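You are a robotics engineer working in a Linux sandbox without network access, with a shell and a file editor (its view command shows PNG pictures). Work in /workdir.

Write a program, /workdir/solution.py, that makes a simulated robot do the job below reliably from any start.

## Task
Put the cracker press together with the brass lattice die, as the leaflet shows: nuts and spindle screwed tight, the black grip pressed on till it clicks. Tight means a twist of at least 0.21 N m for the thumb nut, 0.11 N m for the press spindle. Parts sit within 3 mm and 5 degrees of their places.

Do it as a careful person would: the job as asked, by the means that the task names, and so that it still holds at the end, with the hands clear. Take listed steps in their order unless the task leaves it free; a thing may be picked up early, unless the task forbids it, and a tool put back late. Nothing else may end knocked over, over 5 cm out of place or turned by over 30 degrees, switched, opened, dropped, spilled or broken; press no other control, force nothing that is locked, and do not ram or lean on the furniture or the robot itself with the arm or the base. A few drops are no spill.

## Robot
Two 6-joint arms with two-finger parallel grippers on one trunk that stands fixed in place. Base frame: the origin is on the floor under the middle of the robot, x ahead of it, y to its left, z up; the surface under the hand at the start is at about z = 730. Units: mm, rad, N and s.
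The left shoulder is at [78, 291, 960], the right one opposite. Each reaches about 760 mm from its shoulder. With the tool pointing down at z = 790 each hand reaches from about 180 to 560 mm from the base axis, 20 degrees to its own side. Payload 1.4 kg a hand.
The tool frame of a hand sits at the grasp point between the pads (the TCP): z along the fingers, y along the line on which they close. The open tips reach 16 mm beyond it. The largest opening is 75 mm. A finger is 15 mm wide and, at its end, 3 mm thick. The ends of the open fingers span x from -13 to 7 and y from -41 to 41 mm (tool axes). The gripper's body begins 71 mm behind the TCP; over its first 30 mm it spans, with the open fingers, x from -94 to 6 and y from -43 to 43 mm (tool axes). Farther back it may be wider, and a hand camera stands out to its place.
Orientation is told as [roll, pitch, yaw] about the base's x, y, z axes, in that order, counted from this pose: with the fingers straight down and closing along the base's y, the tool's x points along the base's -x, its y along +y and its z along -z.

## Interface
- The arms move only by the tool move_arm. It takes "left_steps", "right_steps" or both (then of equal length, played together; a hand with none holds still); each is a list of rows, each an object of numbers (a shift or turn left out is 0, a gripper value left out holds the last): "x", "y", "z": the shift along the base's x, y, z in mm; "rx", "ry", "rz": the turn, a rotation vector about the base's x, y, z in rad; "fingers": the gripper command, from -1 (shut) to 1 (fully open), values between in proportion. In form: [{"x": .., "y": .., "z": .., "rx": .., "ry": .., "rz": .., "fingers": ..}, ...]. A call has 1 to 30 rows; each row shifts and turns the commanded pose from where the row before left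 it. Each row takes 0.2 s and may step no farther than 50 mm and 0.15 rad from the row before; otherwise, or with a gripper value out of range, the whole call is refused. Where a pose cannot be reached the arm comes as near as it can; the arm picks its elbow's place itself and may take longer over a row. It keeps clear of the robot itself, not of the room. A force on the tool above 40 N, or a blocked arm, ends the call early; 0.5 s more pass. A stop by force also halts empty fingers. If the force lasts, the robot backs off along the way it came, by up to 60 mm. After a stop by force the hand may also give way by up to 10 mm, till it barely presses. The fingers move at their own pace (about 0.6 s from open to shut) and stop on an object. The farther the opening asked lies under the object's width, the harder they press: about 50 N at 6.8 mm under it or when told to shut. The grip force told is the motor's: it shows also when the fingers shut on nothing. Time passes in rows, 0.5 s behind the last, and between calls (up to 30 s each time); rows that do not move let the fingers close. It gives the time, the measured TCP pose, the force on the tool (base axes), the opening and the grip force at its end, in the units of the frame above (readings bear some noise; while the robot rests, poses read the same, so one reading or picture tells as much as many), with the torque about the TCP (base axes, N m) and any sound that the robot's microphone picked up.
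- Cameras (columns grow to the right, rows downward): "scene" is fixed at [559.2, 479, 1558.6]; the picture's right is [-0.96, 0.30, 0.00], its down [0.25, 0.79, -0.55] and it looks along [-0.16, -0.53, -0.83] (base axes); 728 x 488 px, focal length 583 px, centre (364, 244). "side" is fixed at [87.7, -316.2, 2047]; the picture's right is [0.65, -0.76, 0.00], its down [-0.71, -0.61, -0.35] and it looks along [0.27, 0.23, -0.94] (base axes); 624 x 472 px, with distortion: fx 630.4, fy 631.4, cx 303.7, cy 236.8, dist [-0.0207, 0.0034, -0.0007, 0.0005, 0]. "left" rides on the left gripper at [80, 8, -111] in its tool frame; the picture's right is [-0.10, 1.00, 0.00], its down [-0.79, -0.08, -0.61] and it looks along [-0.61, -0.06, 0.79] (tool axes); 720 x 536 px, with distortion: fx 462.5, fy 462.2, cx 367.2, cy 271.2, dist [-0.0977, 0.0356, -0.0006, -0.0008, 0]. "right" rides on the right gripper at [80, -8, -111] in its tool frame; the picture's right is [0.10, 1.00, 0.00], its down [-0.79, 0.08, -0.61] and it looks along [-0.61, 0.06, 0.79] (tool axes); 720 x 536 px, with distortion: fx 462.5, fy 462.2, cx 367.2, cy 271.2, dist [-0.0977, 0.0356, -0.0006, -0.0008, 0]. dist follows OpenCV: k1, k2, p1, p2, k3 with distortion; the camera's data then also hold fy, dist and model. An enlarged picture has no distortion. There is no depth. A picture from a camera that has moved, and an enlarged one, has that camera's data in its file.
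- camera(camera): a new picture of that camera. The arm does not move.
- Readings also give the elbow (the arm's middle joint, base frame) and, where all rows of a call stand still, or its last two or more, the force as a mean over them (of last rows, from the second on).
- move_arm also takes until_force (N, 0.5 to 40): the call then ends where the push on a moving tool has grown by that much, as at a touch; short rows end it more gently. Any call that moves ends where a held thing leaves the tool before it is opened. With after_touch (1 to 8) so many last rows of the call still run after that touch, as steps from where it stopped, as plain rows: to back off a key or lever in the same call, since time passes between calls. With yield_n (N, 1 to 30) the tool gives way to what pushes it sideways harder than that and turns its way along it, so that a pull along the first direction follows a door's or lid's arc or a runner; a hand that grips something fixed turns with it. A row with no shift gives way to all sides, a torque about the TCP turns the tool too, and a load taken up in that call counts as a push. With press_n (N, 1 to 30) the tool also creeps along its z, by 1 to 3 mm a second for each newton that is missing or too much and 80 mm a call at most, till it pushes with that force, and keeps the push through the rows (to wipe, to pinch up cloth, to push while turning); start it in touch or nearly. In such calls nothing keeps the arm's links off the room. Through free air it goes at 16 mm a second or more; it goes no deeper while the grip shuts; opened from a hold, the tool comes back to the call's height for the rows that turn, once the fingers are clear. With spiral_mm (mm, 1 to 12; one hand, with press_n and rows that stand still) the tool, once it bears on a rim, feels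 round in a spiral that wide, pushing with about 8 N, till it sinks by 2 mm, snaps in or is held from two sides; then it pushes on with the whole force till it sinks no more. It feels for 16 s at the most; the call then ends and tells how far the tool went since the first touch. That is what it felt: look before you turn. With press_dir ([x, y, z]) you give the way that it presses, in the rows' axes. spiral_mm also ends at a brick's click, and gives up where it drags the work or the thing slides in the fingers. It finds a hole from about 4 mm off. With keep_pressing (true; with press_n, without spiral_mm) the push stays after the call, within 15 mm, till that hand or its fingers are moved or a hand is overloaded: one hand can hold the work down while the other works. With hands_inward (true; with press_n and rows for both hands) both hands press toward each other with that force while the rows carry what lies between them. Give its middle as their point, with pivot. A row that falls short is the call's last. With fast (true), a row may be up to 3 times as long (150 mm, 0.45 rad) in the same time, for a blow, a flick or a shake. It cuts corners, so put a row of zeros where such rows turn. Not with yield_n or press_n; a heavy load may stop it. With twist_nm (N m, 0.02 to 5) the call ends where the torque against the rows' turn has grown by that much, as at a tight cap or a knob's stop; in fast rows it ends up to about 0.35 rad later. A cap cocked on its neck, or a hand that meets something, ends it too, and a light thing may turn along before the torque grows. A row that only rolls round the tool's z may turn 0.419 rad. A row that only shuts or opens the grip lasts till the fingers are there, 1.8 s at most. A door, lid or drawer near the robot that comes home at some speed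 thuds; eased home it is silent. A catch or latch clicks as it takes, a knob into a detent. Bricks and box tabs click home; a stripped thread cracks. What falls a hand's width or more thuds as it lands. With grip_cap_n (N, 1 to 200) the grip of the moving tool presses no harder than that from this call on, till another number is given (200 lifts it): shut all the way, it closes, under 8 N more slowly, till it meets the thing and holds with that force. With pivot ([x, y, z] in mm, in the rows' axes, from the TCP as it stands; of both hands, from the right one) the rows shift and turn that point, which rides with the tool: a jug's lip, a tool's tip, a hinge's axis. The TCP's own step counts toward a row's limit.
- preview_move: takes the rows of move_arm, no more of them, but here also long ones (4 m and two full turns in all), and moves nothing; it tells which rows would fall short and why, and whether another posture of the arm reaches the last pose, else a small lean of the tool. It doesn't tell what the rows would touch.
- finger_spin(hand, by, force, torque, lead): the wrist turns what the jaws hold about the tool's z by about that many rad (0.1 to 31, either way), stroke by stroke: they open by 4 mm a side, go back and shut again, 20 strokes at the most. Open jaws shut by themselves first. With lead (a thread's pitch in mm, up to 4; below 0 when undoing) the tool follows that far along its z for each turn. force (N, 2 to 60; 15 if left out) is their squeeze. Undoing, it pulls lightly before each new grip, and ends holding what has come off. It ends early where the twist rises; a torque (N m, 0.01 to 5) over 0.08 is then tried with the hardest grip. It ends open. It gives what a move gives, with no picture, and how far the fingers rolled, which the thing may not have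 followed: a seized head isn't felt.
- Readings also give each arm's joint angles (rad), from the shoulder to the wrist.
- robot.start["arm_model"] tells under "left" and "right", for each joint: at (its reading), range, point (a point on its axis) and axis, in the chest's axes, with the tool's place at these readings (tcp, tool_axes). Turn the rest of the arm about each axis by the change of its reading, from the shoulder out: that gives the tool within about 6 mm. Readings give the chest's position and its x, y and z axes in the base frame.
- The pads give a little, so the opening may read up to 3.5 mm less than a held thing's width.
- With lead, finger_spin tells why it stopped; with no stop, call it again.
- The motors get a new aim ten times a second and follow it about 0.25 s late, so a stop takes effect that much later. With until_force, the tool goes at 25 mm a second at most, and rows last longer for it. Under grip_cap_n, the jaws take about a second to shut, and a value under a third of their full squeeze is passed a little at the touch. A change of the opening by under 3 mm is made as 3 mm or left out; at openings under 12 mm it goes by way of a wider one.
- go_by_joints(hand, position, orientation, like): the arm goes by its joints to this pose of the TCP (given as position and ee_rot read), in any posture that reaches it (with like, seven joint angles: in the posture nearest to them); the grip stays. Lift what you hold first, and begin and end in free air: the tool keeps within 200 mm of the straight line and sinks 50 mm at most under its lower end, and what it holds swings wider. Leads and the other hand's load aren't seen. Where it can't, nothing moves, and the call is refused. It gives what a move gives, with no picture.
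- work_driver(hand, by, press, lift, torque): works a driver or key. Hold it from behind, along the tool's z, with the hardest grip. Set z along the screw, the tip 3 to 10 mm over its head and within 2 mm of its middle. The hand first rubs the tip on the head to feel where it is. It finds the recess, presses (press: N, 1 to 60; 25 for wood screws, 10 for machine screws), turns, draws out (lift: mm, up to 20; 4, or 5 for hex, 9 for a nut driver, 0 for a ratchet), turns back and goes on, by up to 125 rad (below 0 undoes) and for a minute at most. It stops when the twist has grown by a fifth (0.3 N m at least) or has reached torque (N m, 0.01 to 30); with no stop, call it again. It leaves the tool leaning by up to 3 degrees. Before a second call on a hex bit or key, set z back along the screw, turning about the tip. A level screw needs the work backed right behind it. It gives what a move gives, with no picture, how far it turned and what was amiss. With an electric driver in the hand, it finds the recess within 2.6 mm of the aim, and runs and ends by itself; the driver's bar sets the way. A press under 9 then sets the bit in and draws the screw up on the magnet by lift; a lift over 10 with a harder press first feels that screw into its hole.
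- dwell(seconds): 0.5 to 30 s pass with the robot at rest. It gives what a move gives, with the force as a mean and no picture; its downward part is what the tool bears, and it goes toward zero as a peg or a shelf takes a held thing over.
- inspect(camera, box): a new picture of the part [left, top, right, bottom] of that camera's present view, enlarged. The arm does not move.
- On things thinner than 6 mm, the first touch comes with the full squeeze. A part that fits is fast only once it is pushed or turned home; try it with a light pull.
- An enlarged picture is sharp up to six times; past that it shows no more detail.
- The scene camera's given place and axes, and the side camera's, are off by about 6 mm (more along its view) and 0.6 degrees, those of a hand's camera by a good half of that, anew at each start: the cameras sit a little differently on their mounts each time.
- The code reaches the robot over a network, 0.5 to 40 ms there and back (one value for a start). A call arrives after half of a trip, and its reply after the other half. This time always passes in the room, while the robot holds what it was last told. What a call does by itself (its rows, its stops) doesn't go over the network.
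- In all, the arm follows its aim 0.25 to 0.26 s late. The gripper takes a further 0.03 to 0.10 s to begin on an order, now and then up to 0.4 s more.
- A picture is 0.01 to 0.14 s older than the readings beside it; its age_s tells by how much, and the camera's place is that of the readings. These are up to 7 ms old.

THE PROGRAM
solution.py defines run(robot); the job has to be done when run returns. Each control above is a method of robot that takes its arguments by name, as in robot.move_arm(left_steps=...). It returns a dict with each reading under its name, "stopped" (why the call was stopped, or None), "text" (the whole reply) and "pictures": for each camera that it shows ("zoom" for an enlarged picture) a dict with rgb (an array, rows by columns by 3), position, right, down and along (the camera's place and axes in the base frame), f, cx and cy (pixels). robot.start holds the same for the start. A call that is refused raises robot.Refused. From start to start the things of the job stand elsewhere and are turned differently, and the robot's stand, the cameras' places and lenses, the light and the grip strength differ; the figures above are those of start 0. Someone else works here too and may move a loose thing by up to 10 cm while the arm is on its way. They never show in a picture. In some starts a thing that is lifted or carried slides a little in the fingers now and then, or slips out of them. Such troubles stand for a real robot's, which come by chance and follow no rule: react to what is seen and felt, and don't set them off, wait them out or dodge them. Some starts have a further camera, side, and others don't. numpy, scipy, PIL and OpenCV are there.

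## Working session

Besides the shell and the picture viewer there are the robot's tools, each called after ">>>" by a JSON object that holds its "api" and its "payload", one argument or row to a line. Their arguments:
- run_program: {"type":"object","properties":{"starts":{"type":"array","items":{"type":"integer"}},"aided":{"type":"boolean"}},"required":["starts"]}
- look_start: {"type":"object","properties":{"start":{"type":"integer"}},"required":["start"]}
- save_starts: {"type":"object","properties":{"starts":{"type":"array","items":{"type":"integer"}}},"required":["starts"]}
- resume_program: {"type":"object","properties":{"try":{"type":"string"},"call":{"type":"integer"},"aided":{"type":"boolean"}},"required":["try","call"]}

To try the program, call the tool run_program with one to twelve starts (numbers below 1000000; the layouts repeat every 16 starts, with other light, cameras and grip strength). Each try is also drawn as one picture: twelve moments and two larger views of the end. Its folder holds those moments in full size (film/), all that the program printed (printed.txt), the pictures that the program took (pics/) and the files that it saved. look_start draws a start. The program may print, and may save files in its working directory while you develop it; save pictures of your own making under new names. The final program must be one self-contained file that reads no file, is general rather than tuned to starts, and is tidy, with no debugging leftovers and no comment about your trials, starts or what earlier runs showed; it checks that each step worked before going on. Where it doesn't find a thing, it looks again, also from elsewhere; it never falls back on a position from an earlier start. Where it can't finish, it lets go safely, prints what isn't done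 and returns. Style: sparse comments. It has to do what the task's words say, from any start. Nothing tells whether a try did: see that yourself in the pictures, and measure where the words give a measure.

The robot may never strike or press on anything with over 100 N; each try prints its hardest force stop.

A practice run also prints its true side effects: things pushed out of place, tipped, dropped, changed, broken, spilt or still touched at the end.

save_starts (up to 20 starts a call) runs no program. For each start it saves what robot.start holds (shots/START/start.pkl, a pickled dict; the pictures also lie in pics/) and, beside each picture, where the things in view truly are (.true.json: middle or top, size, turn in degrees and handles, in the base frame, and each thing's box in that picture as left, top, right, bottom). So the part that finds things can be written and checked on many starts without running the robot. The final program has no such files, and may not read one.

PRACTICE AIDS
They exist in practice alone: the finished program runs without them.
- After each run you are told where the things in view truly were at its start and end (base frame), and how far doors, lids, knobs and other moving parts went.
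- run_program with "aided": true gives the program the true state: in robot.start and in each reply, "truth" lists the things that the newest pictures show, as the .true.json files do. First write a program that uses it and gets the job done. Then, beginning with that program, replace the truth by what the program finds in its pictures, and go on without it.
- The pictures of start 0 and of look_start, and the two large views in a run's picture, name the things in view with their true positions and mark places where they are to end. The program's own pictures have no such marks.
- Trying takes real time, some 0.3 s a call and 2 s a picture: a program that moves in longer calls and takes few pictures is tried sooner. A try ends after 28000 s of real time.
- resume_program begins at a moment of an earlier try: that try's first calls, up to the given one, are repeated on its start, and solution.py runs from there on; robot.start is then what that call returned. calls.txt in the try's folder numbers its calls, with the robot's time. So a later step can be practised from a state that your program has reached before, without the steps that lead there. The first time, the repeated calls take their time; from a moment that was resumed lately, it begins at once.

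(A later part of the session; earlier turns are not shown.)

```bash
cd /workdir; cat src/c_arm.py
```

```text
# ---------------------------------------------------------------- arms

LIMITS = np.array([[-2.5, 2.5], [-1.45, 1.98], [0.48, 2.95], [-1.48, 1.48], [0.2, 2.94], [-1.98, 1.98]])
UPPER, FORE, BEND, WRIST, TOOL = 264.0, hypot(60, 245), atan2(60, 245), 74.0, np.array([44.0, 0.0, 166.3])

# What the readings miss: joint offsets, joint play, sag per mm of lever, base shift, camera mount.
OFFSET, PLAY, SAG, BASE, MOUNT = slice(0, 6), slice(6, 12), slice(12, 18), slice(18, 21), slice(21, 27)
SAG_MEAN = rad([0, 0.0007, 0.001, 0.006, 0.003, 0])
PLAY_SIZE = rad([0.14, 0.1, 0.1, 0.2, 0.22, 0.2])
STIFFNESS = 1000 * np.array([80.0, 80, 80, 10, 10, 10])
STICK = 0.004
ERROR_SIZE = np.r_[rad([1.5, 1.2, 1.2, 2, 2, 2]), PLAY_SIZE, 0.7 * SAG_MEAN + 1e-7, 11, 11, 3, [0.5] * 3, [0.008] * 3]
FLOOR = spread(0.1, 0.1, 0.1, 0.001, 0.001, 0.001)


class Trouble(Exception):
    """A step did not work."""


class NoWay(Trouble):
    """A move was given up for want of room."""


class Stopped(Trouble):
    """The robot ended a move early."""


class Chain:
    """Closed-form kinematics: a yaw joint, three pitch joints and a two-joint wrist."""

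    def __init__(self, side, chest):
        self.s = s = -1 if side == "left" else 1
        self.base = np.array(chest) + (60, -300 * s, 0)
        self.rest = np.array([[1.0, 0, 0], [0, 0, s], [0, -s, 0]])

    def fk(self, q):
        a, b, c = q[1], q[1] + q[2] - BEND, q[1] + q[2] + q[3]
        yaw = turn([0, 0, self.s * q[0]])
        wrist = [20 + UPPER * sin(a) + FORE * sin(b) + WRIST * sin(c), 0, UPPER * cos(a) + FORE * cos(b) + WRIST * cos(c)]
        R = yaw @ turn([0, c, 0]) @ turn([self.s * q[4], 0, 0]) @ turn([0, q[5], 0]) @ self.rest
        return pose(R, self.base + yaw @ wrist + R @ TOOL)

    def ik(self, T):
        x, y, z = T[:3, 3] - T[:3, :3] @ TOOL - self.base
        yaw = atan2(y, x)
        M = turn([0, 0, -yaw]) @ T[:3, :3] @ self.rest.T
        c = atan2(self.s * M[0, 1], self.s * M[2, 1])
        r, z = hypot(x, y) - 20 - WRIST * sin(c), z - WRIST * cos(c)
        elbow = acos(np.clip((r * r + z * z - UPPER ** 2 - FORE ** 2) / (2 * UPPER * FORE), -1, 1))
        a = atan2(r, z) - atan2(FORE * sin(elbow), UPPER + FORE * cos(elbow))
        return np.array([self.s * yaw, a, elbow + BEND, wrap(c - a - elbow - BEND), acos(np.clip(M[1, 1], -1, 1)),
                         atan2(self.s * M[1, 0], -self.s * M[1, 2])])

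    def jacobian(self, q):
        """For the point between the pads."""
        T = self.fk(q)
        out = np.zeros((6, 6))
        for i, d in enumerate(1e-5 * np.eye(6)):
            step = (self.fk(q + d) - T) / 1e-5
            W = step[:3, :3] @ T[:3, :3].T
            out[:, i] = *apply(step, PAD), W[2, 1], W[0, 2], W[1, 0]
        return out

    def links(self, q):
        """Points along the forearm and wrist."""
        a, b, c = q[1], q[1] + q[2] - BEND, q[1] + q[2] + q[3]
        elbow, fore, wrist = (n * np.array([sin(t), 0, cos(t)]) for n, t in ((UPPER, a), (FORE, b), (WRIST, c)))
        points = [elbow + t * fore for t in np.linspace(0, 1, 9)] + [elbow + fore + t * wrist for t in (0.5, 1)]
        return self.base + (np.array(points) + (20, 0, 0)) @ turn([0, 0, self.s * q[0]]).T

    def levers(self, q):
        """How far the hand's weight hangs out from each joint."""
        a, b, c = q[1], q[1] + q[2] - BEND, q[1] + q[2] + q[3]
        hand = (WRIST + 36 * sin(q[4])) * sin(c)
        return np.array([0, UPPER * sin(a) + FORE * sin(b) + hand, FORE * sin(b) + hand, hand, -36 * cos(q[4]) * cos(c), 0])


def slack(q):
    return min((q - LIMITS[:, 0]).min(), (LIMITS[:, 1] - q).min())


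def eased(length):
    n = max(1, int(np.ceil(1.5 * length)))
    t = np.arange(1, n + 1) / n
    return t * t * (3 - 2 * t)


class Arm:
    """Moves and sees in the true frame of the stand, learning what its readings miss."""

    load, free_level = None, 0.0

    def __init__(self, cell, side):
        self.cell, self.side = cell, side
        self.chain = Chain(side, cell.now["chest position"])
        self.forget()
        self.mount, self.cmd = np.eye(4), self.read
        self.goal, self.trim, self.push = self.q, np.zeros(6), np.zeros(6)

    def forget(self):
        self.x, self.P = np.zeros(len(ERROR_SIZE)), spread(*ERROR_SIZE)
        self.x[SAG] = SAG_MEAN

    def reading(self, name):
        return np.array(self.cell.now[f"{self.side}_{name}"])

    @property
    def read(self):
        return pose(Rotation.from_euler("xyz", self.reading("ee_rot")).as_matrix() @ DOWN, self.reading("position"))

    @property
    def q(self):
        return self.chain.ik(self.read)

    @property
    def gap(self):
        return float(self.reading("finger_gap"))

    @property
    def tool(self):
        return self.tool_at(self.q)

    def tool_at(self, q, x=None):
        x = self.x if x is None else x
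        return shift(*x[BASE]) @ self.chain.fk(q + x[OFFSET] + x[PLAY] + x[SAG] * self.chain.levers(q))

    def joints_for(self, T):
        q = self.chain.ik(shift(*-self.x[BASE]) @ T) - self.x[OFFSET] - self.x[PLAY]
        return q - self.x[SAG] * self.chain.levers(q)

    def relaxed(self, T, most):
        """The tool pose, with its closing line tipped by up to most where the arm falls short of it."""
        axis = np.cross(T[:3, 1], UP)
        axis *= np.sign(T[:3, 1] @ (T[:3, 3] - self.chain.base))
        for angle in np.arange(0, most + 0.005, 0.01):
            tipped = nudge(T @ shift(*PAD), np.r_[0, 0, 0, angle * axis]) @ shift(*-PAD)
            if slack(self.joints_for(tipped)) > 0.04:
                break
        return tipped

    # ------------------------------------------------------------ seeing

    def find_fingers(self, picture):
        """Learn how the camera sits on the hand from where the fingers show."""
        view = View(picture)
        view.T = inv(self.read) @ view.T
        dark = view.showing(cv2.GaussianBlur(view.rgb.max(2), (0, 0), 1.5) < 75)
        shape, cov, found = finger_edges(self.gap), spread(8, 8, 8, 0.006, 0.006, 0.006), []
        for depth in (-8, 0, 8):
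            T = fit([dark], shape, shift(*depth * view.T[:3, 2]), cov, (20, 14, 10, 6, 4), mean=np.eye(4))[0]
            found.append(fit([view], shape, T, cov, mean=np.eye(4)))
        T, score, _ = max(found, key=lambda f: f[1])
        self.mount = inv(T)
        return score

    def eye_at(self, view, x):
        return self.tool_at(view.q, x) @ nudge(np.eye(4), x[MOUNT]) @ self.mount @ view.on_hand

    def refresh(self, view):
        view.T, view.tool = self.eye_at(view, self.x), self.tool_at(view.q)
        other = self.cell.other(self)
        view.covers = [(hand_shape(view.gap), view.tool), (hand_shape(round(other.gap)), other.tool)]
        return view

    def view_of(self, picture):
        view = View(picture)
        view.q, view.on_hand, view.gap = self.q, inv(self.read) @ view.T, round(self.gap)
        return self.refresh(view)

    def look(self, box=None):
        if box is None:
            return self.view_of(self.cell.call("camera", camera=self.side)["pictures"][self.side])
        return self.view_of(self.cell.call("inspect", camera=self.side, box=box)["pictures"]["zoom"])

    def slope(self, model, x):
        """A pose that depends on the errors x, and its derivative."""
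        here = model(x)
        return here, np.array([diff(model(x + d), here) for d in 0.01 * np.diag(ERROR_SIZE)]).T / (0.01 * ERROR_SIZE)

    def doubt(self, model, P=None):
        J = self.slope(model, self.x)[1]
        return J @ (self.P if P is None else P) @ J.T + FLOOR

    def seeming(self, view, T):
        return lambda x: view.T @ inv(self.eye_at(view, x)) @ T

    def carrying(self, x):
        return self.tool_at(self.q, x) @ self.load.T

    def learn(self, model, view, shape, others=(), least=0.5):
        """Correct the errors by where the view shows a shape whose pose there is model(errors)."""
        T = model(self.x)
        seen, score, left = locate(view, shape, T, self.doubt(model), others)
        if 0 < score < 0.65:
            loose = self.P.copy()
            loose[PLAY, PLAY] += spread(*3 * PLAY_SIZE)
            again = locate(view, shape, T, self.doubt(model, loose), others)
            if again[1] > max(least, score + 0.08):
                (seen, score, left), self.P = again, loose
        if score > least:
            x = self.x
            for _ in range(2):
                expected, J = self.slope(model, x)
                gain = self.P @ J.T @ inv(J @ self.P @ J.T + FLOOR)
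                x = self.x + gain @ (diff(seen, expected) + J @ (x - self.x))
            self.x, self.P = x, self.P - gain @ J @ self.P + gain @ left @ gain.T
        return score

    def anchor(self, view, shape, T, others=(), least=0.5):
        score = self.learn(self.seeming(view, T), view, shape, others, least)
        self.refresh(view)
        return score

    def age(self, moved):
        """Play is taken up anew as the joints move or their load changes."""
        keep = np.ones(len(self.x))
        keep[PLAY] = 0.9 * np.exp(-abs(moved) / 0.1)
        self.x = self.x * keep
        self.P = self.P * np.outer(keep, keep) + np.diag((1 - keep ** 2) * ERROR_SIZE ** 2)

    # ------------------------------------------------------------ moving

    def run(self, rows, **options):
        before = self.q
        for i in range(0, len(rows), 30):
            reply = self.cell.call("move_arm", **{f"{self.side}_steps": rows[i:i + 30]}, **options)
            short = any("out of reach" in key for key in reply)
            if reply["stopped"] or short:
                self.cmd, self.goal, self.trim, self.push = self.read, self.q, np.zeros(6), np.zeros(6)
                break
        self.age(self.q - before)
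        if reply["stopped"]:
            raise Stopped(reply["stopped"])
        if short:
            P("SHORT", [v for k, v in reply.items() if "out of reach" in k])  # DEV
            self.resync()
            raise NoWay(f"the {self.side} arm fell short")

    def resync(self):
        """Command the pose that is read, when the robot has shifted the commanded one by itself."""
        self.cmd, self.goal, self.trim, self.push = self.read, self.q, np.zeros(6), np.zeros(6)
        self.cell.call("go_by_joints", hand=self.side, position=self.reading("position").tolist(),
                       orientation=self.reading("ee_rot").tolist(), like=self.reading("joint angles").tolist())

    def follow(self, qs, push=None, **options):
        """Run through joint angles while the wrench that the hand exerts (N, N mm) goes over to push."""
        push = self.push if push is None else np.r_[push, np.zeros(6 - len(push))]
        weight = np.r_[self.load.kind.weight * UP if self.load else np.zeros(3), 0, 0, 0]
        rows = []
        for i, q in enumerate(qs):
            self.trim = np.clip(self.trim + q - self.goal, np.minimum(self.trim, -STICK), np.maximum(self.trim, STICK))
            wrench = weight + push + (self.push - push) * (1 - (i + 1) / len(qs))
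            T = self.chain.fk(q + self.trim + self.chain.jacobian(q).T @ wrench / STIFFNESS)
            d = diff(T, self.cmd)
            n = int(max(norm(d[:3]) / 49, norm(d[3:]) / 0.148)) + 1
            rows += [dict(zip(("x", "y", "z", "rx", "ry", "rz"), map(float, d / n)))] * n
            self.cmd, self.goal = T, q
        self.age(self.chain.jacobian(q).T @ (push - self.push) / 5000)
        self.push = push
        return self.run(rows, **options)

    def glide(self, legs):
        qs, a = [], self.goal
        for b, pace in legs:
            path = [self.chain.fk(a + t * (b - a)) for t in np.linspace(0, 1, 5)]
            d = np.array([diff(v, u) for u, v in zip(path, path[1:])])
            length = max(norm(d[:, :3], axis=1).sum(), 320 * norm(d[:, 3:], axis=1).sum()) / pace
            qs += [a + t * (b - a) for t in eased(length)] + [b]
            a = b
        return self.follow(qs, ())

    def reach(self, T, push=(), pace=12.0, rows=1, **options):
        """Go straight to a pose."""
        start = self.tool_at(self.goal)
        d = diff(T, start)
        steps = eased(max(norm(d[:3]) / pace, 300 * norm(d[3:]) / pace, rows / 1.5))
        return self.follow([self.joints_for(nudge(start, t * d)) for t in steps], push, **options)

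    def withdraw(self):
        """Rise to the level from which the hand last went down."""
        rise = self.free_level - self.tool[2, 3]
        if rise > 3:
            self.reach(shift(z=rise) @ self.tool, pace=8)

    def fingers(self, gap, **options):
        return self.run([{"fingers": float(np.clip(gap / 37.5 - 1, -1, 1))}], **options)

    def settle(self, goal, within=0.5, point=PAD, tries=6):
        """Creep up on a pose against the joints' friction."""
        for _ in range(tries):
            error = diff(goal @ shift(*point), self.tool @ shift(*point))
            if norm(error[:3]) < within and norm(error[3:]) < within / 60:
                return True
            q = self.joints_for(goal)
            miss, lead = q - self.q, self.goal + self.trim - self.q
            way = np.sign(miss) * (abs(miss) > within / np.array([700, 700, 500, 330, 250, 120]))
            aim_at = self.goal + self.trim + 0.8 * miss * abs(way) + way * np.clip(0.002 - way * lead, 0, 0.006)
            self.goal, self.trim = q, np.clip(aim_at - q, -0.03, 0.03)
            self.follow([q])
        return False
```

```bash
cd /workdir; cat src/d_cell.py src/b_parts.py
```

```text
# ---------------------------------------------------------------- the work place

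TABLE, BOARD = 730.0, 742.0
BOARD_EDGES = np.array([[-190, -305], [360, 305]])
HAND = Kind("hand", hand_shape(75) + [slab(90, 35, -260, -95, x=-10)])
LIMB = Kind("limb", [disc(40, -40, 40)])
TRUNK = Thing(Kind("trunk", [disc(140, 740, 1140)]), np.eye(4))
CAMERA = np.array([80.0, 0.0, -110.0])
PARK = np.array([-0.45, -0.1, 1.75, 1.2, pi / 2, 0.0])


class Cell:
    """The robot, what stands around it, and ways between."""

    def __init__(self, robot):
        self.robot, self.now = robot, dict(robot.start)
        self.arms = [Arm(self, side) for side in ("left", "right")]
        self.stand, self.centre, self.fixed, self.loose, self.heard = None, np.zeros(3), [], [], []

    @property
    def things(self):
        return self.fixed + self.loose

    def call(self, name, **arguments):
        try:
            reply = getattr(self.robot, name)(**arguments)
        except self.robot.Refused as refusal:
            raise Trouble(f"the robot refused: {refusal}") from refusal
        self.now.update(reply)
        self.heard += [str(reply["heard"])] if reply.get("heard") else []
        return reply

    def other(self, arm):
        return self.arms[arm is self.arms[0]]

    def around(self, T, *skip):
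        """What may hide a thing at T."""
        return [(t.kind.shape, t.T) for t in self.things
                if t not in skip and t.kind is not LEAFLET and norm(t.T[:2, 3] - T[:2, 3]) < 220]

    @staticmethod
    def body(arm):
        return [Thing(HAND, arm.tool)] + [Thing(LIMB, shift(*p)) for p in arm.chain.links(arm.q)[::2]]

    def room(self, arm, tool, gap, load=None, skip=(), enough=25.0, alone=False):
        """The least distance between the arm, with its load, and anything else."""
        P = hand_cloud(round(gap))
        if load:
            P = np.vstack([P, apply(load.T, load.kind.cloud)])
        grace = np.maximum(0, 12 + 0.25 * np.minimum(P[:, 2], 0))
        P, links = tool[:3, :3] @ P.T + tool[:3, 3:], arm.chain.links(arm.chain.ik(tool)).T
        least = min(enough, (P[2] + grace).min() - BOARD)
        low = P[:2, P[2] < BOARD].T - self.centre[:2]
        least = np.max([BOARD_EDGES[0] - low, low - BOARD_EDGES[1]], axis=(0, 2), initial=-1e3).min(initial=least)
        for t in [TRUNK, *self.things, *([] if alone else self.body(self.other(arm)))]:
            if t not in skip:
                margin = 35 * (t.kind in (HAND, LIMB))
                least = min(least, t.clearance(P, max(least, 0) + margin) - margin)
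                if t.kind.height > 100 or margin:
                    least = min(least, t.clearance(links, max(least, 0) + margin + 42) - margin - 42)
        return least

    def travel(self, arm, goal):
        """Go to the joint angles by the shortest clear way that is found."""
        def room(q):
            return self.room(arm, arm.tool_at(q), arm.gap, arm.load, enough=40)

        def raised(q):
            T, out = arm.tool_at(q), [q]
            outward = np.r_[T[:2, 3] - arm.chain.base[:2], 0]
            outward /= norm(outward)
            behind = np.cross(UP, T[:3, 1])
            behind *= np.sign(behind @ outward) / (norm(behind) + 1e-9)
            steps = [up * UP - back * behind for up, back in ((40, 0), (90, 0), (150, 0), (220, 0), (290, 0), (25, 80),
                                                              (70, 60), (70, 130), (220, 120))]
            aside = np.sign(T[1, 3] - self.stand[1, 3]) if self.stand is not None else 0
            for step in steps + [(0, 50 * aside, 20), (0, 70 * aside, 80)]:
                for lift in (0, 0.25, 0.5, 0.8):
                    via = arm.joints_for(nudge(T, np.r_[step, lift * np.cross(outward, UP)]))
                    if slack(via) > 0:
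                        out.append(via)
                        break
            return out

        ends = [(arm.tool_at(q)[:3, 3], 0.6 * room(q)) for q in (arm.goal, goal)]
        if ends[1][1] <= 0:
            raise NoWay(f"no room for the {arm.side} hand")

        def length(a, b):
            return norm((a - b) * (450, 450, 350, 240, 170, 90))

        def tightest(a, b):
            """The least room on a leg, or 0 where that is too little."""
            t, least, total = 0.0, 40.0, length(a, b) + 1e-6
            while t < 1:
                q = a + t * (b - a)
                here, away = room(q), [norm(arm.tool_at(q)[:3, 3] - p) for p, _ in ends]
                excused = ends[0][1] < 0.5 and away[0] < 8
                if here < min(18, *(max(r, 0.5) + 0.08 * max(d - 40, 0) for d, (_, r) in zip(away, ends))) and not excused:
                    return 0
                t, least = t + max(0.6 * here, 3) / total, min(least, max(here, 1))
            return least

        first, last = raised(arm.goal), raised(goal)
        nodes = first + last + [PARK * (0, 1, 1, 1, 1, 1), PARK]
        n, end = len(first), len(first) + len(last)
        ways = [[0, i, *via, j, n] for i in range(n) for j in range(n, end) for via in ([], [end], [end + 1])]
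        ways = [list(dict.fromkeys(w)) for w in ways]
        ways.sort(key=lambda w: sum(length(nodes[i], nodes[j]) + 25 for i, j in zip(w, w[1:])))
        known = {}
        for way in ways:
            legs = list(zip(way, way[1:]))
            if all(known.get(leg, 1) for leg in legs):
                for i, j in legs:
                    known[i, j] = known.get((i, j)) or tightest(nodes[i], nodes[j])
                    if not known[i, j]:
                        break
                else:
                    arm.free_level = 0
                    arm.glide([(nodes[j], np.clip(2.2 * known[i, j], 14, 45)) for i, j in legs])
                    arm.free_level = arm.tool[2, 3]
                    return
        raise NoWay(f"no clear way for the {arm.side} arm")

    def approach(self, arm, tool, gap):
        """Go to a pose and have the empty fingers so far open there."""
        self.park(self.other(arm))
        early = self.room(arm, arm.tool, gap) > 8
        if early:
            arm.fingers(gap)
        self.travel(arm, arm.joints_for(tool))
        if not early:
            arm.fingers(gap)

    def sight(self, thing, eye):
        """The share of a thing that no other hides from the eye."""
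        X = apply(thing.T, thing.kind.core)
        return 1 - np.any([hidden(shape, T, X, eye, -1) for shape, T in self.around(thing.T, thing)] + [X[:, 2] < 0], axis=0).mean()

    def face(self, arm, target, heading, tilt, distance, thing=None):
        """Turn the hand's camera on the target, from as near the wanted side as there is room and sight for."""
        places = []
        for dh, dt, dd in itertools.product(rad([0, 15, -15, 30, -30, 50, -50, 75, -75]), rad([0, 10, -10, 20, -20, 35]), (0, 30, -30, 70)):
            tool = facing(target, heading + dh, tilt + dt, distance + dd)
            if slack(arm.joints_for(tool)) > 0.02 and apply(tool, hand_cloud(75)[::4])[:, 2].min() > BOARD + 94:
                covered = 1 - self.sight(thing, apply(tool, CAMERA)) if thing else 0
                places.append((dh ** 2 + dt ** 2 + (dd / 150) ** 2 + 4 * covered, tool))
        roomy = (tool for _, tool in sorted(places, key=lambda p: p[0]) if self.room(arm, tool, arm.gap, arm.load) > 20)
        for tool in itertools.islice(roomy, 0, 12, 3):
            with suppress(NoWay):
                return self.travel(arm, arm.joints_for(tool))
        raise NoWay(f"the {arm.side} hand finds no place to look from")

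    def park(self, arm):
        if norm(arm.q - PARK) > 0.2:
            self.travel(arm, PARK)

    # ------------------------------------------------------------ choosing grasps

    def strain(self, arm, tool, rise, play):
        """How awkward it is to work between this pose and one higher by rise; inf when out of reach."""
        cost = 0
        for z in (-3, rise):
            T = arm.relaxed(shift(z=z) @ tool, play) if play else shift(z=z) @ tool
            q = arm.joints_for(T)
            if slack(q) < 0.02:
                return np.inf
            cost += (10 + 3000 * play) * T[2, 1] ** 2 + 0.1 / (slack(q) + 0.05) + 0.25 * q[5] ** 2 + 0.5 * (q[4] - pi / 2) ** 2
        return cost

    def options(self, arm, tools, rise, play=0):
        rated = ((self.strain(arm, T, rise, play), T) for T in tools)
        return sorted((r for r in rated if r[0] < np.inf), key=lambda r: r[0])

    def easiest(self, arm, options, rise, gap, skip, bound=np.inf):
        """The best of some rated tool poses once the room around them is counted too."""
        best = bound, None
        for cost, tool in options:
            if cost >= best[0]:
                break
            worst = cost
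            for z in np.linspace(0, rise, 4):
                room = self.room(arm, shift(z=z) @ tool, gap, skip=skip, enough=12, alone=True)
                worst = max(worst, cost + 12 / (room + 1) - 12 / 13 if room > 0 else np.inf)
                if worst >= best[0]:
                    break
            else:
                best = worst, tool
        return best

    def plan(self, thing, seat):
        """The easiest way to take a thing and set it at the seat in one grasp: cost, arm, and both tool poses."""
        kind, ways, on_stand = thing.kind, [], seat[2, 3] > BOARD + 50
        seat, rise = (shift(z=kind.drop) @ seat, kind.entry + 20 - kind.drop) if on_stand else (seat, 35)
        for arm, tilt in itertools.product(self.arms, rad(np.arange(-130, 131, 5))):
            take = self.options(arm, grasps(kind, tilt, thing.T), kind.hover)
            put = take and self.options(arm, grasps(kind, tilt, seat), rise, kind.play * on_stand)
            if put:
                ways.append((min(2 * (tilt - kind.tilt) ** 2, 3), arm, take, put))
        best = np.inf, None, None, None
        for base, arm, take, put in sorted(ways, key=lambda w: w[0] + w[2][0][0] + w[3][0][0]):
            a, first = self.easiest(arm, take, kind.hover, kind.width + 10, [thing], best[0] - base - put[0][0])
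            if first is not None:
                b, last = self.easiest(arm, put, rise, kind.width + 3, [thing], best[0] - base - a)
                if last is not None:
                    best = base + a + b, arm, first, last
        return best


def grasps(kind, tilt, T):
    """Tool poses that hold a part at T with the tool tilted so far from its axis."""
    return spun(kind, T, shift(z=kind.pad) @ pose(aim(0, tilt)) @ shift(z=-kind.depth))


def spun(kind, T, hold):
    """Tool poses with one hold on a part at T, all round it, whose fingers close level and point no higher than level."""
    tools = T @ spins(kind.sides or 48) @ hold
    lowest = tools[:, 2, 3] + 80 * tools[:, 2, 0] - 111 * tools[:, 2, 2]
    return tools[(abs(tools[:, 2, 1]) < 0.28) & (tools[:, 2, 2] < 0.3) & (lowest > TABLE)]


@lru_cache(maxsize=None)
def spins(n):
    return np.array([spin(a) for a in np.arange(n) * 2 * pi / n])


def facing(target, heading, tilt, distance):
    """The tool pose whose camera has the target clear of the fingers."""
    R = aim(heading, tilt)
    return pose(R, target - R @ (CAMERA + distance * np.array([-0.37, 0, 0.93])))
# ---------------------------------------------------------------- the press

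PAD = np.array([0.0, 0.0, 13.0])
ROD, ROD_TOP = 60.0, 209.5

STAND = [blank(slab(55, 85, 0, 14)), slab(37.9, 77.8, 60.5, 72, [(0, 0, 20.2)]),
         *[disc(12.5, 13, 62, y=y) for y in (ROD, -ROD)], *[disc(3.7, 72, 208.4, y=y) for y in (ROD, -ROD)]]
YOKED = STAND + [slab(15, 76, 177, 189, [(0, ROD, 4.75), (0, -ROD, 4.75), (0, 0, 6.8)])]


class Kind:
    """A part: its shape (upright, foot at z = 0), its looks, how it is gripped and where it belongs on the stand."""

    width = pad = seat = entry = weight = drop = sides = lies = pitch = play = 0
    squeeze, depth, tilt, marks, ends, least = 200, PAD[2], rad(25), [], [], 0.52

    def __init__(self, name, shape, **facts):
        self.name, self.shape, self.plain = name, shape, self
        self.__dict__.update(facts)
        self.cloud = np.vstack([s.skin(5) for s in shape if s.opaque])
        self.low, self.high = self.cloud.min(0), self.cloud.max(0)
        self.height, self.middle = self.high[2], (self.low + self.high) / 2
        self.size = max(self.high - self.low)
        self.hover = min(self.height - self.pad, 20) + 25

    def held_at(self, pad, width):
        """The same part, gripped elsewhere."""
        other = copy.copy(self)
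        other.pad, other.width = pad, width
        return other

    def distance(self, P):
        return np.min([s.distance(P) for s in self.shape if s.opaque], axis=0)

    @cached_property
    def core(self):
        P = np.mgrid[tuple(slice(a + 1.5, b, 2.5) for a, b in zip(self.low, self.high))].reshape(3, -1).T
        P = P[self.distance(P) < -1.2]
        return P[::len(P) // 150 + 1]

    def __reduce__(self):  # DEV
        return next(k for k, v in globals().items() if v is self.plain)  # DEV


def die_shape():
    return [disc(19.5, 0, 8), disc(29, 8, 16), disc(22.4, 16, 32), disc(21.3, 32, 34.2)]


def lobes(r, z):
    points = ring_points(r, z, 36)
    points[:, :2] *= 1 + 0.04 * np.cos(np.arange(36) * pi / 3)[:, None]
    return wire([*points, points[0]])


def streaks(r, z0, z1, n):
    return [wire(ends) for ends in zip(ring_points(r, z0, n), ring_points(r, z1, n))]


def ridges(r, levels):
    return [wire([*ring_points(r, z, 8), (r, 0, z)]) for z in levels]


# Tints: logarithms of brightness, red over green and green over blue, against the board's.
BRASS, STEEL, BLACK = (-0.45, 0.12, 0.62), (-0.15, -0.13, -0.26), (-0.92, -0.15, -0.3)

DIE = Kind("lattice die", die_shape(), tint=BRASS, width=44.6, pad=24, seat=64, entry=8, weight=3.3)
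STAR = Kind("star die", die_shape(), tint=STEEL)
RING = Kind("sealing ring", [disc(29, 0, 8, 23.2)], tint=(-0.45, 0.55, 0.3), width=58, pad=6.2, seat=80, entry=18, squeeze=4)
BARREL = Kind("barrel", [disc(27, 0, 80, 23)], tint=(-0.45, 0.02, 0.0), width=54, pad=60, seat=88, entry=10, weight=3.0)
PISTON = Kind("piston", [disc(22, 0, 26), disc(9, 26, 50)], tint=(0.05, -0.14, -0.25),
              width=18, pad=44, seat=98, entry=70, weight=0.7, drop=21)
COLLAR = Kind("collar", [disc(22.3, 0, 6, 12), disc(29, 6, 15, 12)], tint=BLACK, width=58, pad=11.5, seat=162, entry=6, weight=0.8)
YOKE = Kind("yoke", [slab(76, 15, 0, 12, [(ROD, 0, 4.75), (-ROD, 0, 4.75), (0, 0, 6.8)])], tint=(-0.9, 0.8, -0.24),
            width=30, pad=6.5, seat=177, entry=32.5, weight=4.0, sides=2, play=0.13)
NUT = Kind("thumb nut", [disc(9, 0, 3, 4.2), disc(14.8, 3, 14, 4.2)], tint=BRASS, least=0.34,
           width=29.4, pad=8.5, seat=189, entry=20.5, weight=0.7, drop=7.3, turn_at=12, pitch=1.25, wrench=50, twist=0.3)
SPINDLE = Kind("spindle", [disc(5.9, 0, 21), disc(14, 21, 42), disc(6, 42, 58)], tint=STEEL, lies=pi / 2, least=0.3,
               marks=streaks(14, 22, 41, 14) + streaks(6, 44, 57, 7) + ridges(6.4, range(2, 19, 3)),
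               width=28, pad=31.5, seat=168, entry=21, weight=1.2, depth=8, tilt=rad(65), drop=9.3, turn_at=35, pitch=1.75,
               wrench=30, twist=0.17, ends=[(9, 12), (51, 12)])
GRIP = Kind("grip", [disc(12.7, 0, 16), blank(prism(ring_points(26.5, 0, 12), 16.7, 26.4)),
                     blank(prism(ring_points(23, 0, 12), 26, 29.4)), lobes(27.2, 16.7), lobes(27.2, 26.4), lobes(24.3, 29.5)],
            tint=BLACK, least=0.5, width=54, pad=21.5, seat=212, entry=14, weight=0.5)
SOCKET = Kind("socket", [disc(14.2, 0, 22, 6.6)], tint=(-0.4, 0.08, 0.1))
FRAME = Kind("press stand", STAND)
LEAFLET = Kind("leaflet", [Solid([(x, y, z) for x, z in ((148, 0), (330, 270), (360, 270), (360, 0)) for y in (-218, 218)])])
PARTS = [BARREL, RING, PISTON, COLLAR, DIE, STAR, GRIP, YOKE, SOCKET, NUT, NUT, SPINDLE]


class Thing:
    def __init__(self, kind, T, merit=1.0):
        self.kind, self.T, self.merit, self.examined = kind, T, merit, False

    @property
    def middle(self):
        return apply(self.T, self.kind.middle)

    def clearance(self, P, enough):
        """The least distance to the points, which are given as rows x, y, z."""
        reach = abs(self.T[:3, :3]) @ (self.kind.high - self.kind.middle) + enough
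        for i, mid in zip((2, 1, 0), self.middle[::-1]):
            P = P[:, abs(P[i] - mid) < reach[i]]
            if not P.size:
                return enough
        return self.kind.distance((P.T - self.T[:3, 3]) @ self.T[:3, :3]).min()

    def overlaps(self, other):
        return other.clearance(apply(self.T, self.kind.cloud).T, 0) < -3.5
```

```bash
cd /workdir; cat src/f_hand.py
```

```text
# ---------------------------------------------------------------- handling


def unspun(T, like):
    """The pose T without its spin about its own axis, counted from another pose."""
    return pose(between(like[:3, 2], T[:3, 2]) @ like[:3, :3], T[:3, 3])


def alike(kind, T, like):
    """Of the poses in which a part looks as it does at T, the one nearest to another pose."""
    if kind.sides:
        return min(T @ spins(kind.sides), key=lambda S: norm(diff(S, like)[3:]))
    return unspun(T, like)


class Handler(Finder):
    """Takes parts and sets them down."""

    def snap(self, name, view, items):  # DEV
        import dbg  # DEV
        dbg.snap(f"v{self.robot.n:04d}_{name}", view, items)  # DEV

    def holds(self, arm):
        return arm.load is not None and abs(arm.gap + 1 - arm.load.kind.width) < 5

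    def grasp(self, arm, thing, tool):
        kind = thing.kind
        self.approach(arm, shift(z=kind.hover) @ tool, kind.width + 12)
        level = abs(thing.T[2, 2]) > 0.99 or abs(thing.T[2, 2]) < 0.1 and kind.lies
        slop = spread(3, 3, 0.1, 0.001, 0.001, 0.05) if level else spread(3, 3, 2, 0.06, 0.06, 0.08)
        for near in (False, True):
            view = arm.look()
            cov = spread(1.5, 1.5, 0.8, 0.008, 0.008, 0.02) if near else arm.doubt(arm.seeming(view, thing.T)) + slop
            T, score, _ = locate(view, kind.shape, thing.T, cov, self.around(thing.T, thing))
            P("  seen", kind.name, round(score, 2), dd(T, thing.T))  # DEV
            self.snap("seen", view, [(kind.shape, T)])  # DEV
            if score > (0.45 if near else 0.3):
                tool, thing.T = alike(kind, T, thing.T) @ inv(thing.T) @ tool, T
            elif not near:
                self.lose(thing)
            if not near:
                arm.reach(tool)
            arm.settle(tool, 1.0, tries=4)
            P("  at", dd(arm.tool, tool))  # DEV
        arm.fingers(0, grip_cap_n=kind.squeeze)
        pad = thing.T @ shift(z=kind.pad)
        off = diff(inv(arm.tool) @ pad, inv(tool) @ pad)
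        arm.load = Thing(kind, nudge(inv(tool) @ pad, off * (1, 0, 1, 0, 1, 0)) @ shift(z=-kind.pad))
        P("  gap", kind.name, arm.gap, arm.reading("gripper_force"))  # DEV
        if not self.holds(arm):
            arm.load = None
            arm.fingers(kind.width + 12)
            raise Trouble(f"the fingers missed the {kind.name}")
        (self.loose if thing in self.loose else self.fixed).remove(thing)

    def take(self, arm, thing, tool):
        self.grasp(arm, thing, tool)
        self.lift(arm)
        self.check_load(arm)

    def lift(self, arm):
        """Go straight up, far enough to bring the load off the stand if it is there."""
        kind, T = arm.load.kind, arm.carrying(arm.x)
        rise = kind.hover + 5
        if norm(T[:2, 3] - self.stand[:2, 3]) < 70:
            rise = max(5, BOARD + kind.seat + kind.entry + 20 - T[2, 3])
        arm.reach(shift(z=rise) @ arm.tool)

    def check_load(self, arm):
        """See how the part sits in the fingers, and where the stand is. Gives how clearly the stand showed."""
        load, kind = arm.load, arm.load.kind
        if not self.holds(arm):
            raise Trouble(f"the {kind.name} has left the fingers")
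        view = arm.look()
        expected = view.tool @ load.T
        hiding = self.around(expected)
        T, score, _ = locate(view, kind.shape, expected, spread(1.2, 1.2, 1.2, 0.015, 0.015, 0.015), hiding)
        first = score  # DEV
        if score < 0.6:
            wider = locate(view, kind.shape, expected, self.slide_doubt(view.tool, expected), hiding)
            if wider[1] > score + 0.1:
                T, score, _ = wider
        was = load.T  # DEV
        if score > 0.35:
            load.T = inv(view.tool) @ (T if kind.sides or kind is GRIP else unspun(T, expected))
        seen = 0
        if norm(T[:2, 3] - self.stand[:2, 3]) < 90:
            seen = self.watch(arm) if kind is YOKE else self.anchor(arm, view, (kind.shape, T))
        P("  load", kind.name, round(first, 2), round(score, 2), round(seen, 2), dd(load.T, was), arm.gap)  # DEV
        self.snap("load", view, [(kind.shape, arm.tool @ load.T)] + self.around(self.stand))  # DEV
        return seen

    @staticmethod
    def slide_doubt(tool, T):
        """Covariance of a held part's pose if it may have slid or swung between the pads."""
        x, y, z = tool[:3, :3].T
        modes = np.array([[*4 * x, 0, 0, 0], [*4 * z, 0, 0, 0], 0.12 * np.r_[np.cross(y, T[:3, 3] - apply(tool, PAD)), y]])
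        return modes.T @ modes + spread(0.5, 0.5, 0.5, 0.01, 0.01, 0.01)

    def watch(self, arm):
        """Let the other hand's camera tell where this hand's load is."""
        other = self.other(arm)
        if norm(other.q - PARK) < 0.2:
            return 0
        view = other.look()
        self.anchor(other, view, (arm.load.kind.shape, arm.carrying(arm.x)))
        return arm.learn(arm.carrying, view, arm.load.kind.shape, self.around(self.stand))

    def insert(self, arm, seat, last):
        kind = arm.load.kind
        goal = alike(kind, seat, last @ arm.load.T)

        def at(z, x=0.0, y=0.0, yaw=0.0):
            return arm.relaxed(shift(x, y, z) @ goal @ spin(yaw) @ inv(arm.load.T), kind.play)

        def height():
            self.check_load(arm)
            P("    err", dd(arm.carrying(arm.x), goal), arm.reading("wrist_force"))  # DEV
            return arm.carrying(arm.x)[2, 3] - seat[2, 3]

        def circle(z, radius, turns=4):
            t = np.arange(1, 7.5 * turns + 1) / (7.5 * turns)
            r, a = radius * np.minimum(t / 0.88, (1 - t) / 0.12), 2 * pi * turns * t
            yaw = 0.003 * r * np.sin(1.6 * a) * (kind is YOKE)
            arm.follow([arm.joints_for(at(z, *p)) for p in zip(r * np.cos(a), r * np.sin(a), yaw)])

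        def check_way():
            if min(slack(arm.joints_for(at(z))) for z in (kind.drop, kind.entry + 20)) < 0 \
                    or self.room(arm, at(kind.drop), arm.gap, alone=True) < -1.5:
                raise Trouble(f"the {kind.name} sits badly in the fingers")

        check_way()
        self.travel(arm, arm.joints_for(at(kind.entry + 20)))
        if kind is YOKE:
            self.face(self.other(arm), apply(self.stand, 175 * UP), 0, rad(70), 240)
        if self.check_load(arm) < 0.35:
            raise Trouble("the stand is not where it was")
        for attempt in range(4):
            check_way()
            arm.reach(at(kind.entry + 5), pace=6)
            arm.settle(at(kind.entry + 5), 1.0, tries=4)
            arm.reach(at(max(kind.entry - 6, 0)), -1.0 * UP, rows=5)
            if height() < kind.entry - 3:
                break
            circle(max(kind.entry - 6, 0), 7 + attempt)
            if height() < kind.entry - 3:
                break
            arm.reach(at(kind.entry + 14))
            self.check_load(arm)
        else:
            raise Trouble(f"the {kind.name} would not go in")
        arm.reach(at(kind.drop), -1.5 * UP * (not kind.drop), pace=6, rows=3)
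        for attempt in range(4):
            if height() < kind.drop + 3:
                return
            circle(kind.drop, 7 + attempt)
        raise Trouble(f"the {kind.name} would not go home")

    def release(self, arm):
        load, arm.load = arm.load, None
        thing = Thing(load.kind.plain, arm.tool @ load.T)
        arm.trim = np.zeros(6)
        arm.follow([arm.q] * 2, ())
        arm.fingers(load.kind.width + 4)
        arm.reach(shift(z=load.kind.hover + load.kind.drop) @ arm.tool, pace=8)
        return thing

    def free_spots(self, kind, near):
        """Rest poses on the board, the roomy and near ones first."""
        spots = []
        for x, y in itertools.product(range(-150, 100, 25), range(-250, 251, 25)):
            p = self.centre + (x, y, 0)
            room = min(t.clearance(np.array([p + z * UP for z in (5, 25, 65)]).T, 120) for t in self.things)
            if room > kind.size / 2 + 12:
                spots.append((0.15 * norm((p - near)[:2]) - min(room - kind.size / 2, 50), p))
        spots.sort(key=lambda s: s[0])
        apart = []
        for _, p in spots:
            if all(norm(p - q) > 70 for q in apart):
                apart.append(p)
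        return [shift(*p) @ T for p in apart for T in rests(kind.plain)[::2]]

    def set_down(self, arm, tool):
        self.travel(arm, arm.joints_for(shift(z=30) @ tool))
        T = tool @ arm.load.T
        self.check_load(arm)
        arm.reach(T @ inv(arm.load.T), -1.5 * UP, pace=5)
        self.loose.append(self.release(arm))

    def put_back(self, arm):
        """Lay the load on a free spot of the board."""
        kind = arm.load.kind
        for T in self.free_spots(kind, arm.tool[:3, 3]):
            tool = self.easiest(arm, self.options(arm, spun(kind, T, inv(arm.load.T)), 35), 35, kind.width + 4, [])[1]
            if tool is not None:
                return self.set_down(arm, tool)
        raise NoWay(f"no place to lay the {kind.name} down")

    def foresee(self, thing, seat, coming):
        """What it will cost to bring a part to its seat once some others are on the stand."""
        now, self.fixed = self.fixed, [*self.fixed, *coming]
        cost, self.fixed = self.plan(thing, seat)[0], now
        return cost

    def shunt(self, thing, seat, coming=()):
        """Lay a part anew so that it can be brought to its seat in one grasp; False if there is no way."""
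        plain, best = thing.kind, (np.inf,)
        kinds = [plain] + [plain.held_at(*end) for end in plain.ends]
        self.loose.remove(thing)
        for i, T in enumerate(self.free_spots(plain, thing.middle)):
            if i > 80 or i > 20 and best[0] < 25:
                break
            onward = self.foresee(Thing(plain, T), seat, coming)
            for kind in kinds if onward < best[0] - 2 else ():
                cost, *way = self.plan(Thing(kind, thing.T), T)
                best = min(best, (cost + onward, kind, T, *way), key=lambda b: b[0])
        self.loose.append(thing)
        if best[0] == np.inf:
            return False
        _, thing.kind, T, arm, first, last = best
        P("shunt", best[0], thing.kind.pad, self.where(Thing(plain, T)))  # DEV
        self.take(arm, thing, first)
        self.set_down(arm, alike(plain, T, last @ arm.load.T) @ inv(arm.load.T))
        return True

    def seated(self, kind, seat, near=None):
        """Whether a part is seen in its place. One that is seen askew there counts as loose."""
        def views():
            if near:
                yield near, near.look()
            for swing, arm in itertools.product((0, 35), self.arms):
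                yield from ((arm, view) for view in self.tour(arm, [(due.middle, swing, 15, 240, due)]))

        due, askew = Thing(kind, shift(z=kind.drop * bool(kind.pitch)) @ seat), []
        doubt = spread(1, 1, 2, 0.03, 0.03, 0.02 + 0.3 * (kind is GRIP))
        for arm, view in views():
            self.anchor(arm, view, (kind.shape, due.T))
            T, score, _ = locate(view, kind.shape, due.T, doubt, self.around(seat))
            P("  seated", kind.name, round(score, 2), dd(T, due.T))  # DEV
            self.snap("seated", view, [(kind.shape, T)] + self.around(self.stand))  # DEV
            off = T[:3, 3] - due.T[:3, 3]
            if score > 0.45 and norm(off[:2]) < 2.8 and abs(off[2]) < 2.8 + bool(kind.pitch) and lean(T) < rad(5):
                self.fixed.append(due)
                return True
            T, score, _ = locate(view, kind.shape, shift(z=4) @ due.T, doubt + spread(4, 4, 4, 0.1, 0.1, 0), self.around(seat))
            if score > 0.55 and apply(T, kind.middle)[2] > due.middle[2]:
                askew.append(Thing(kind, T, score))
        if len(askew) > 1:
            self.loose.append(max(askew, key=lambda t: t.merit))
        return False
```

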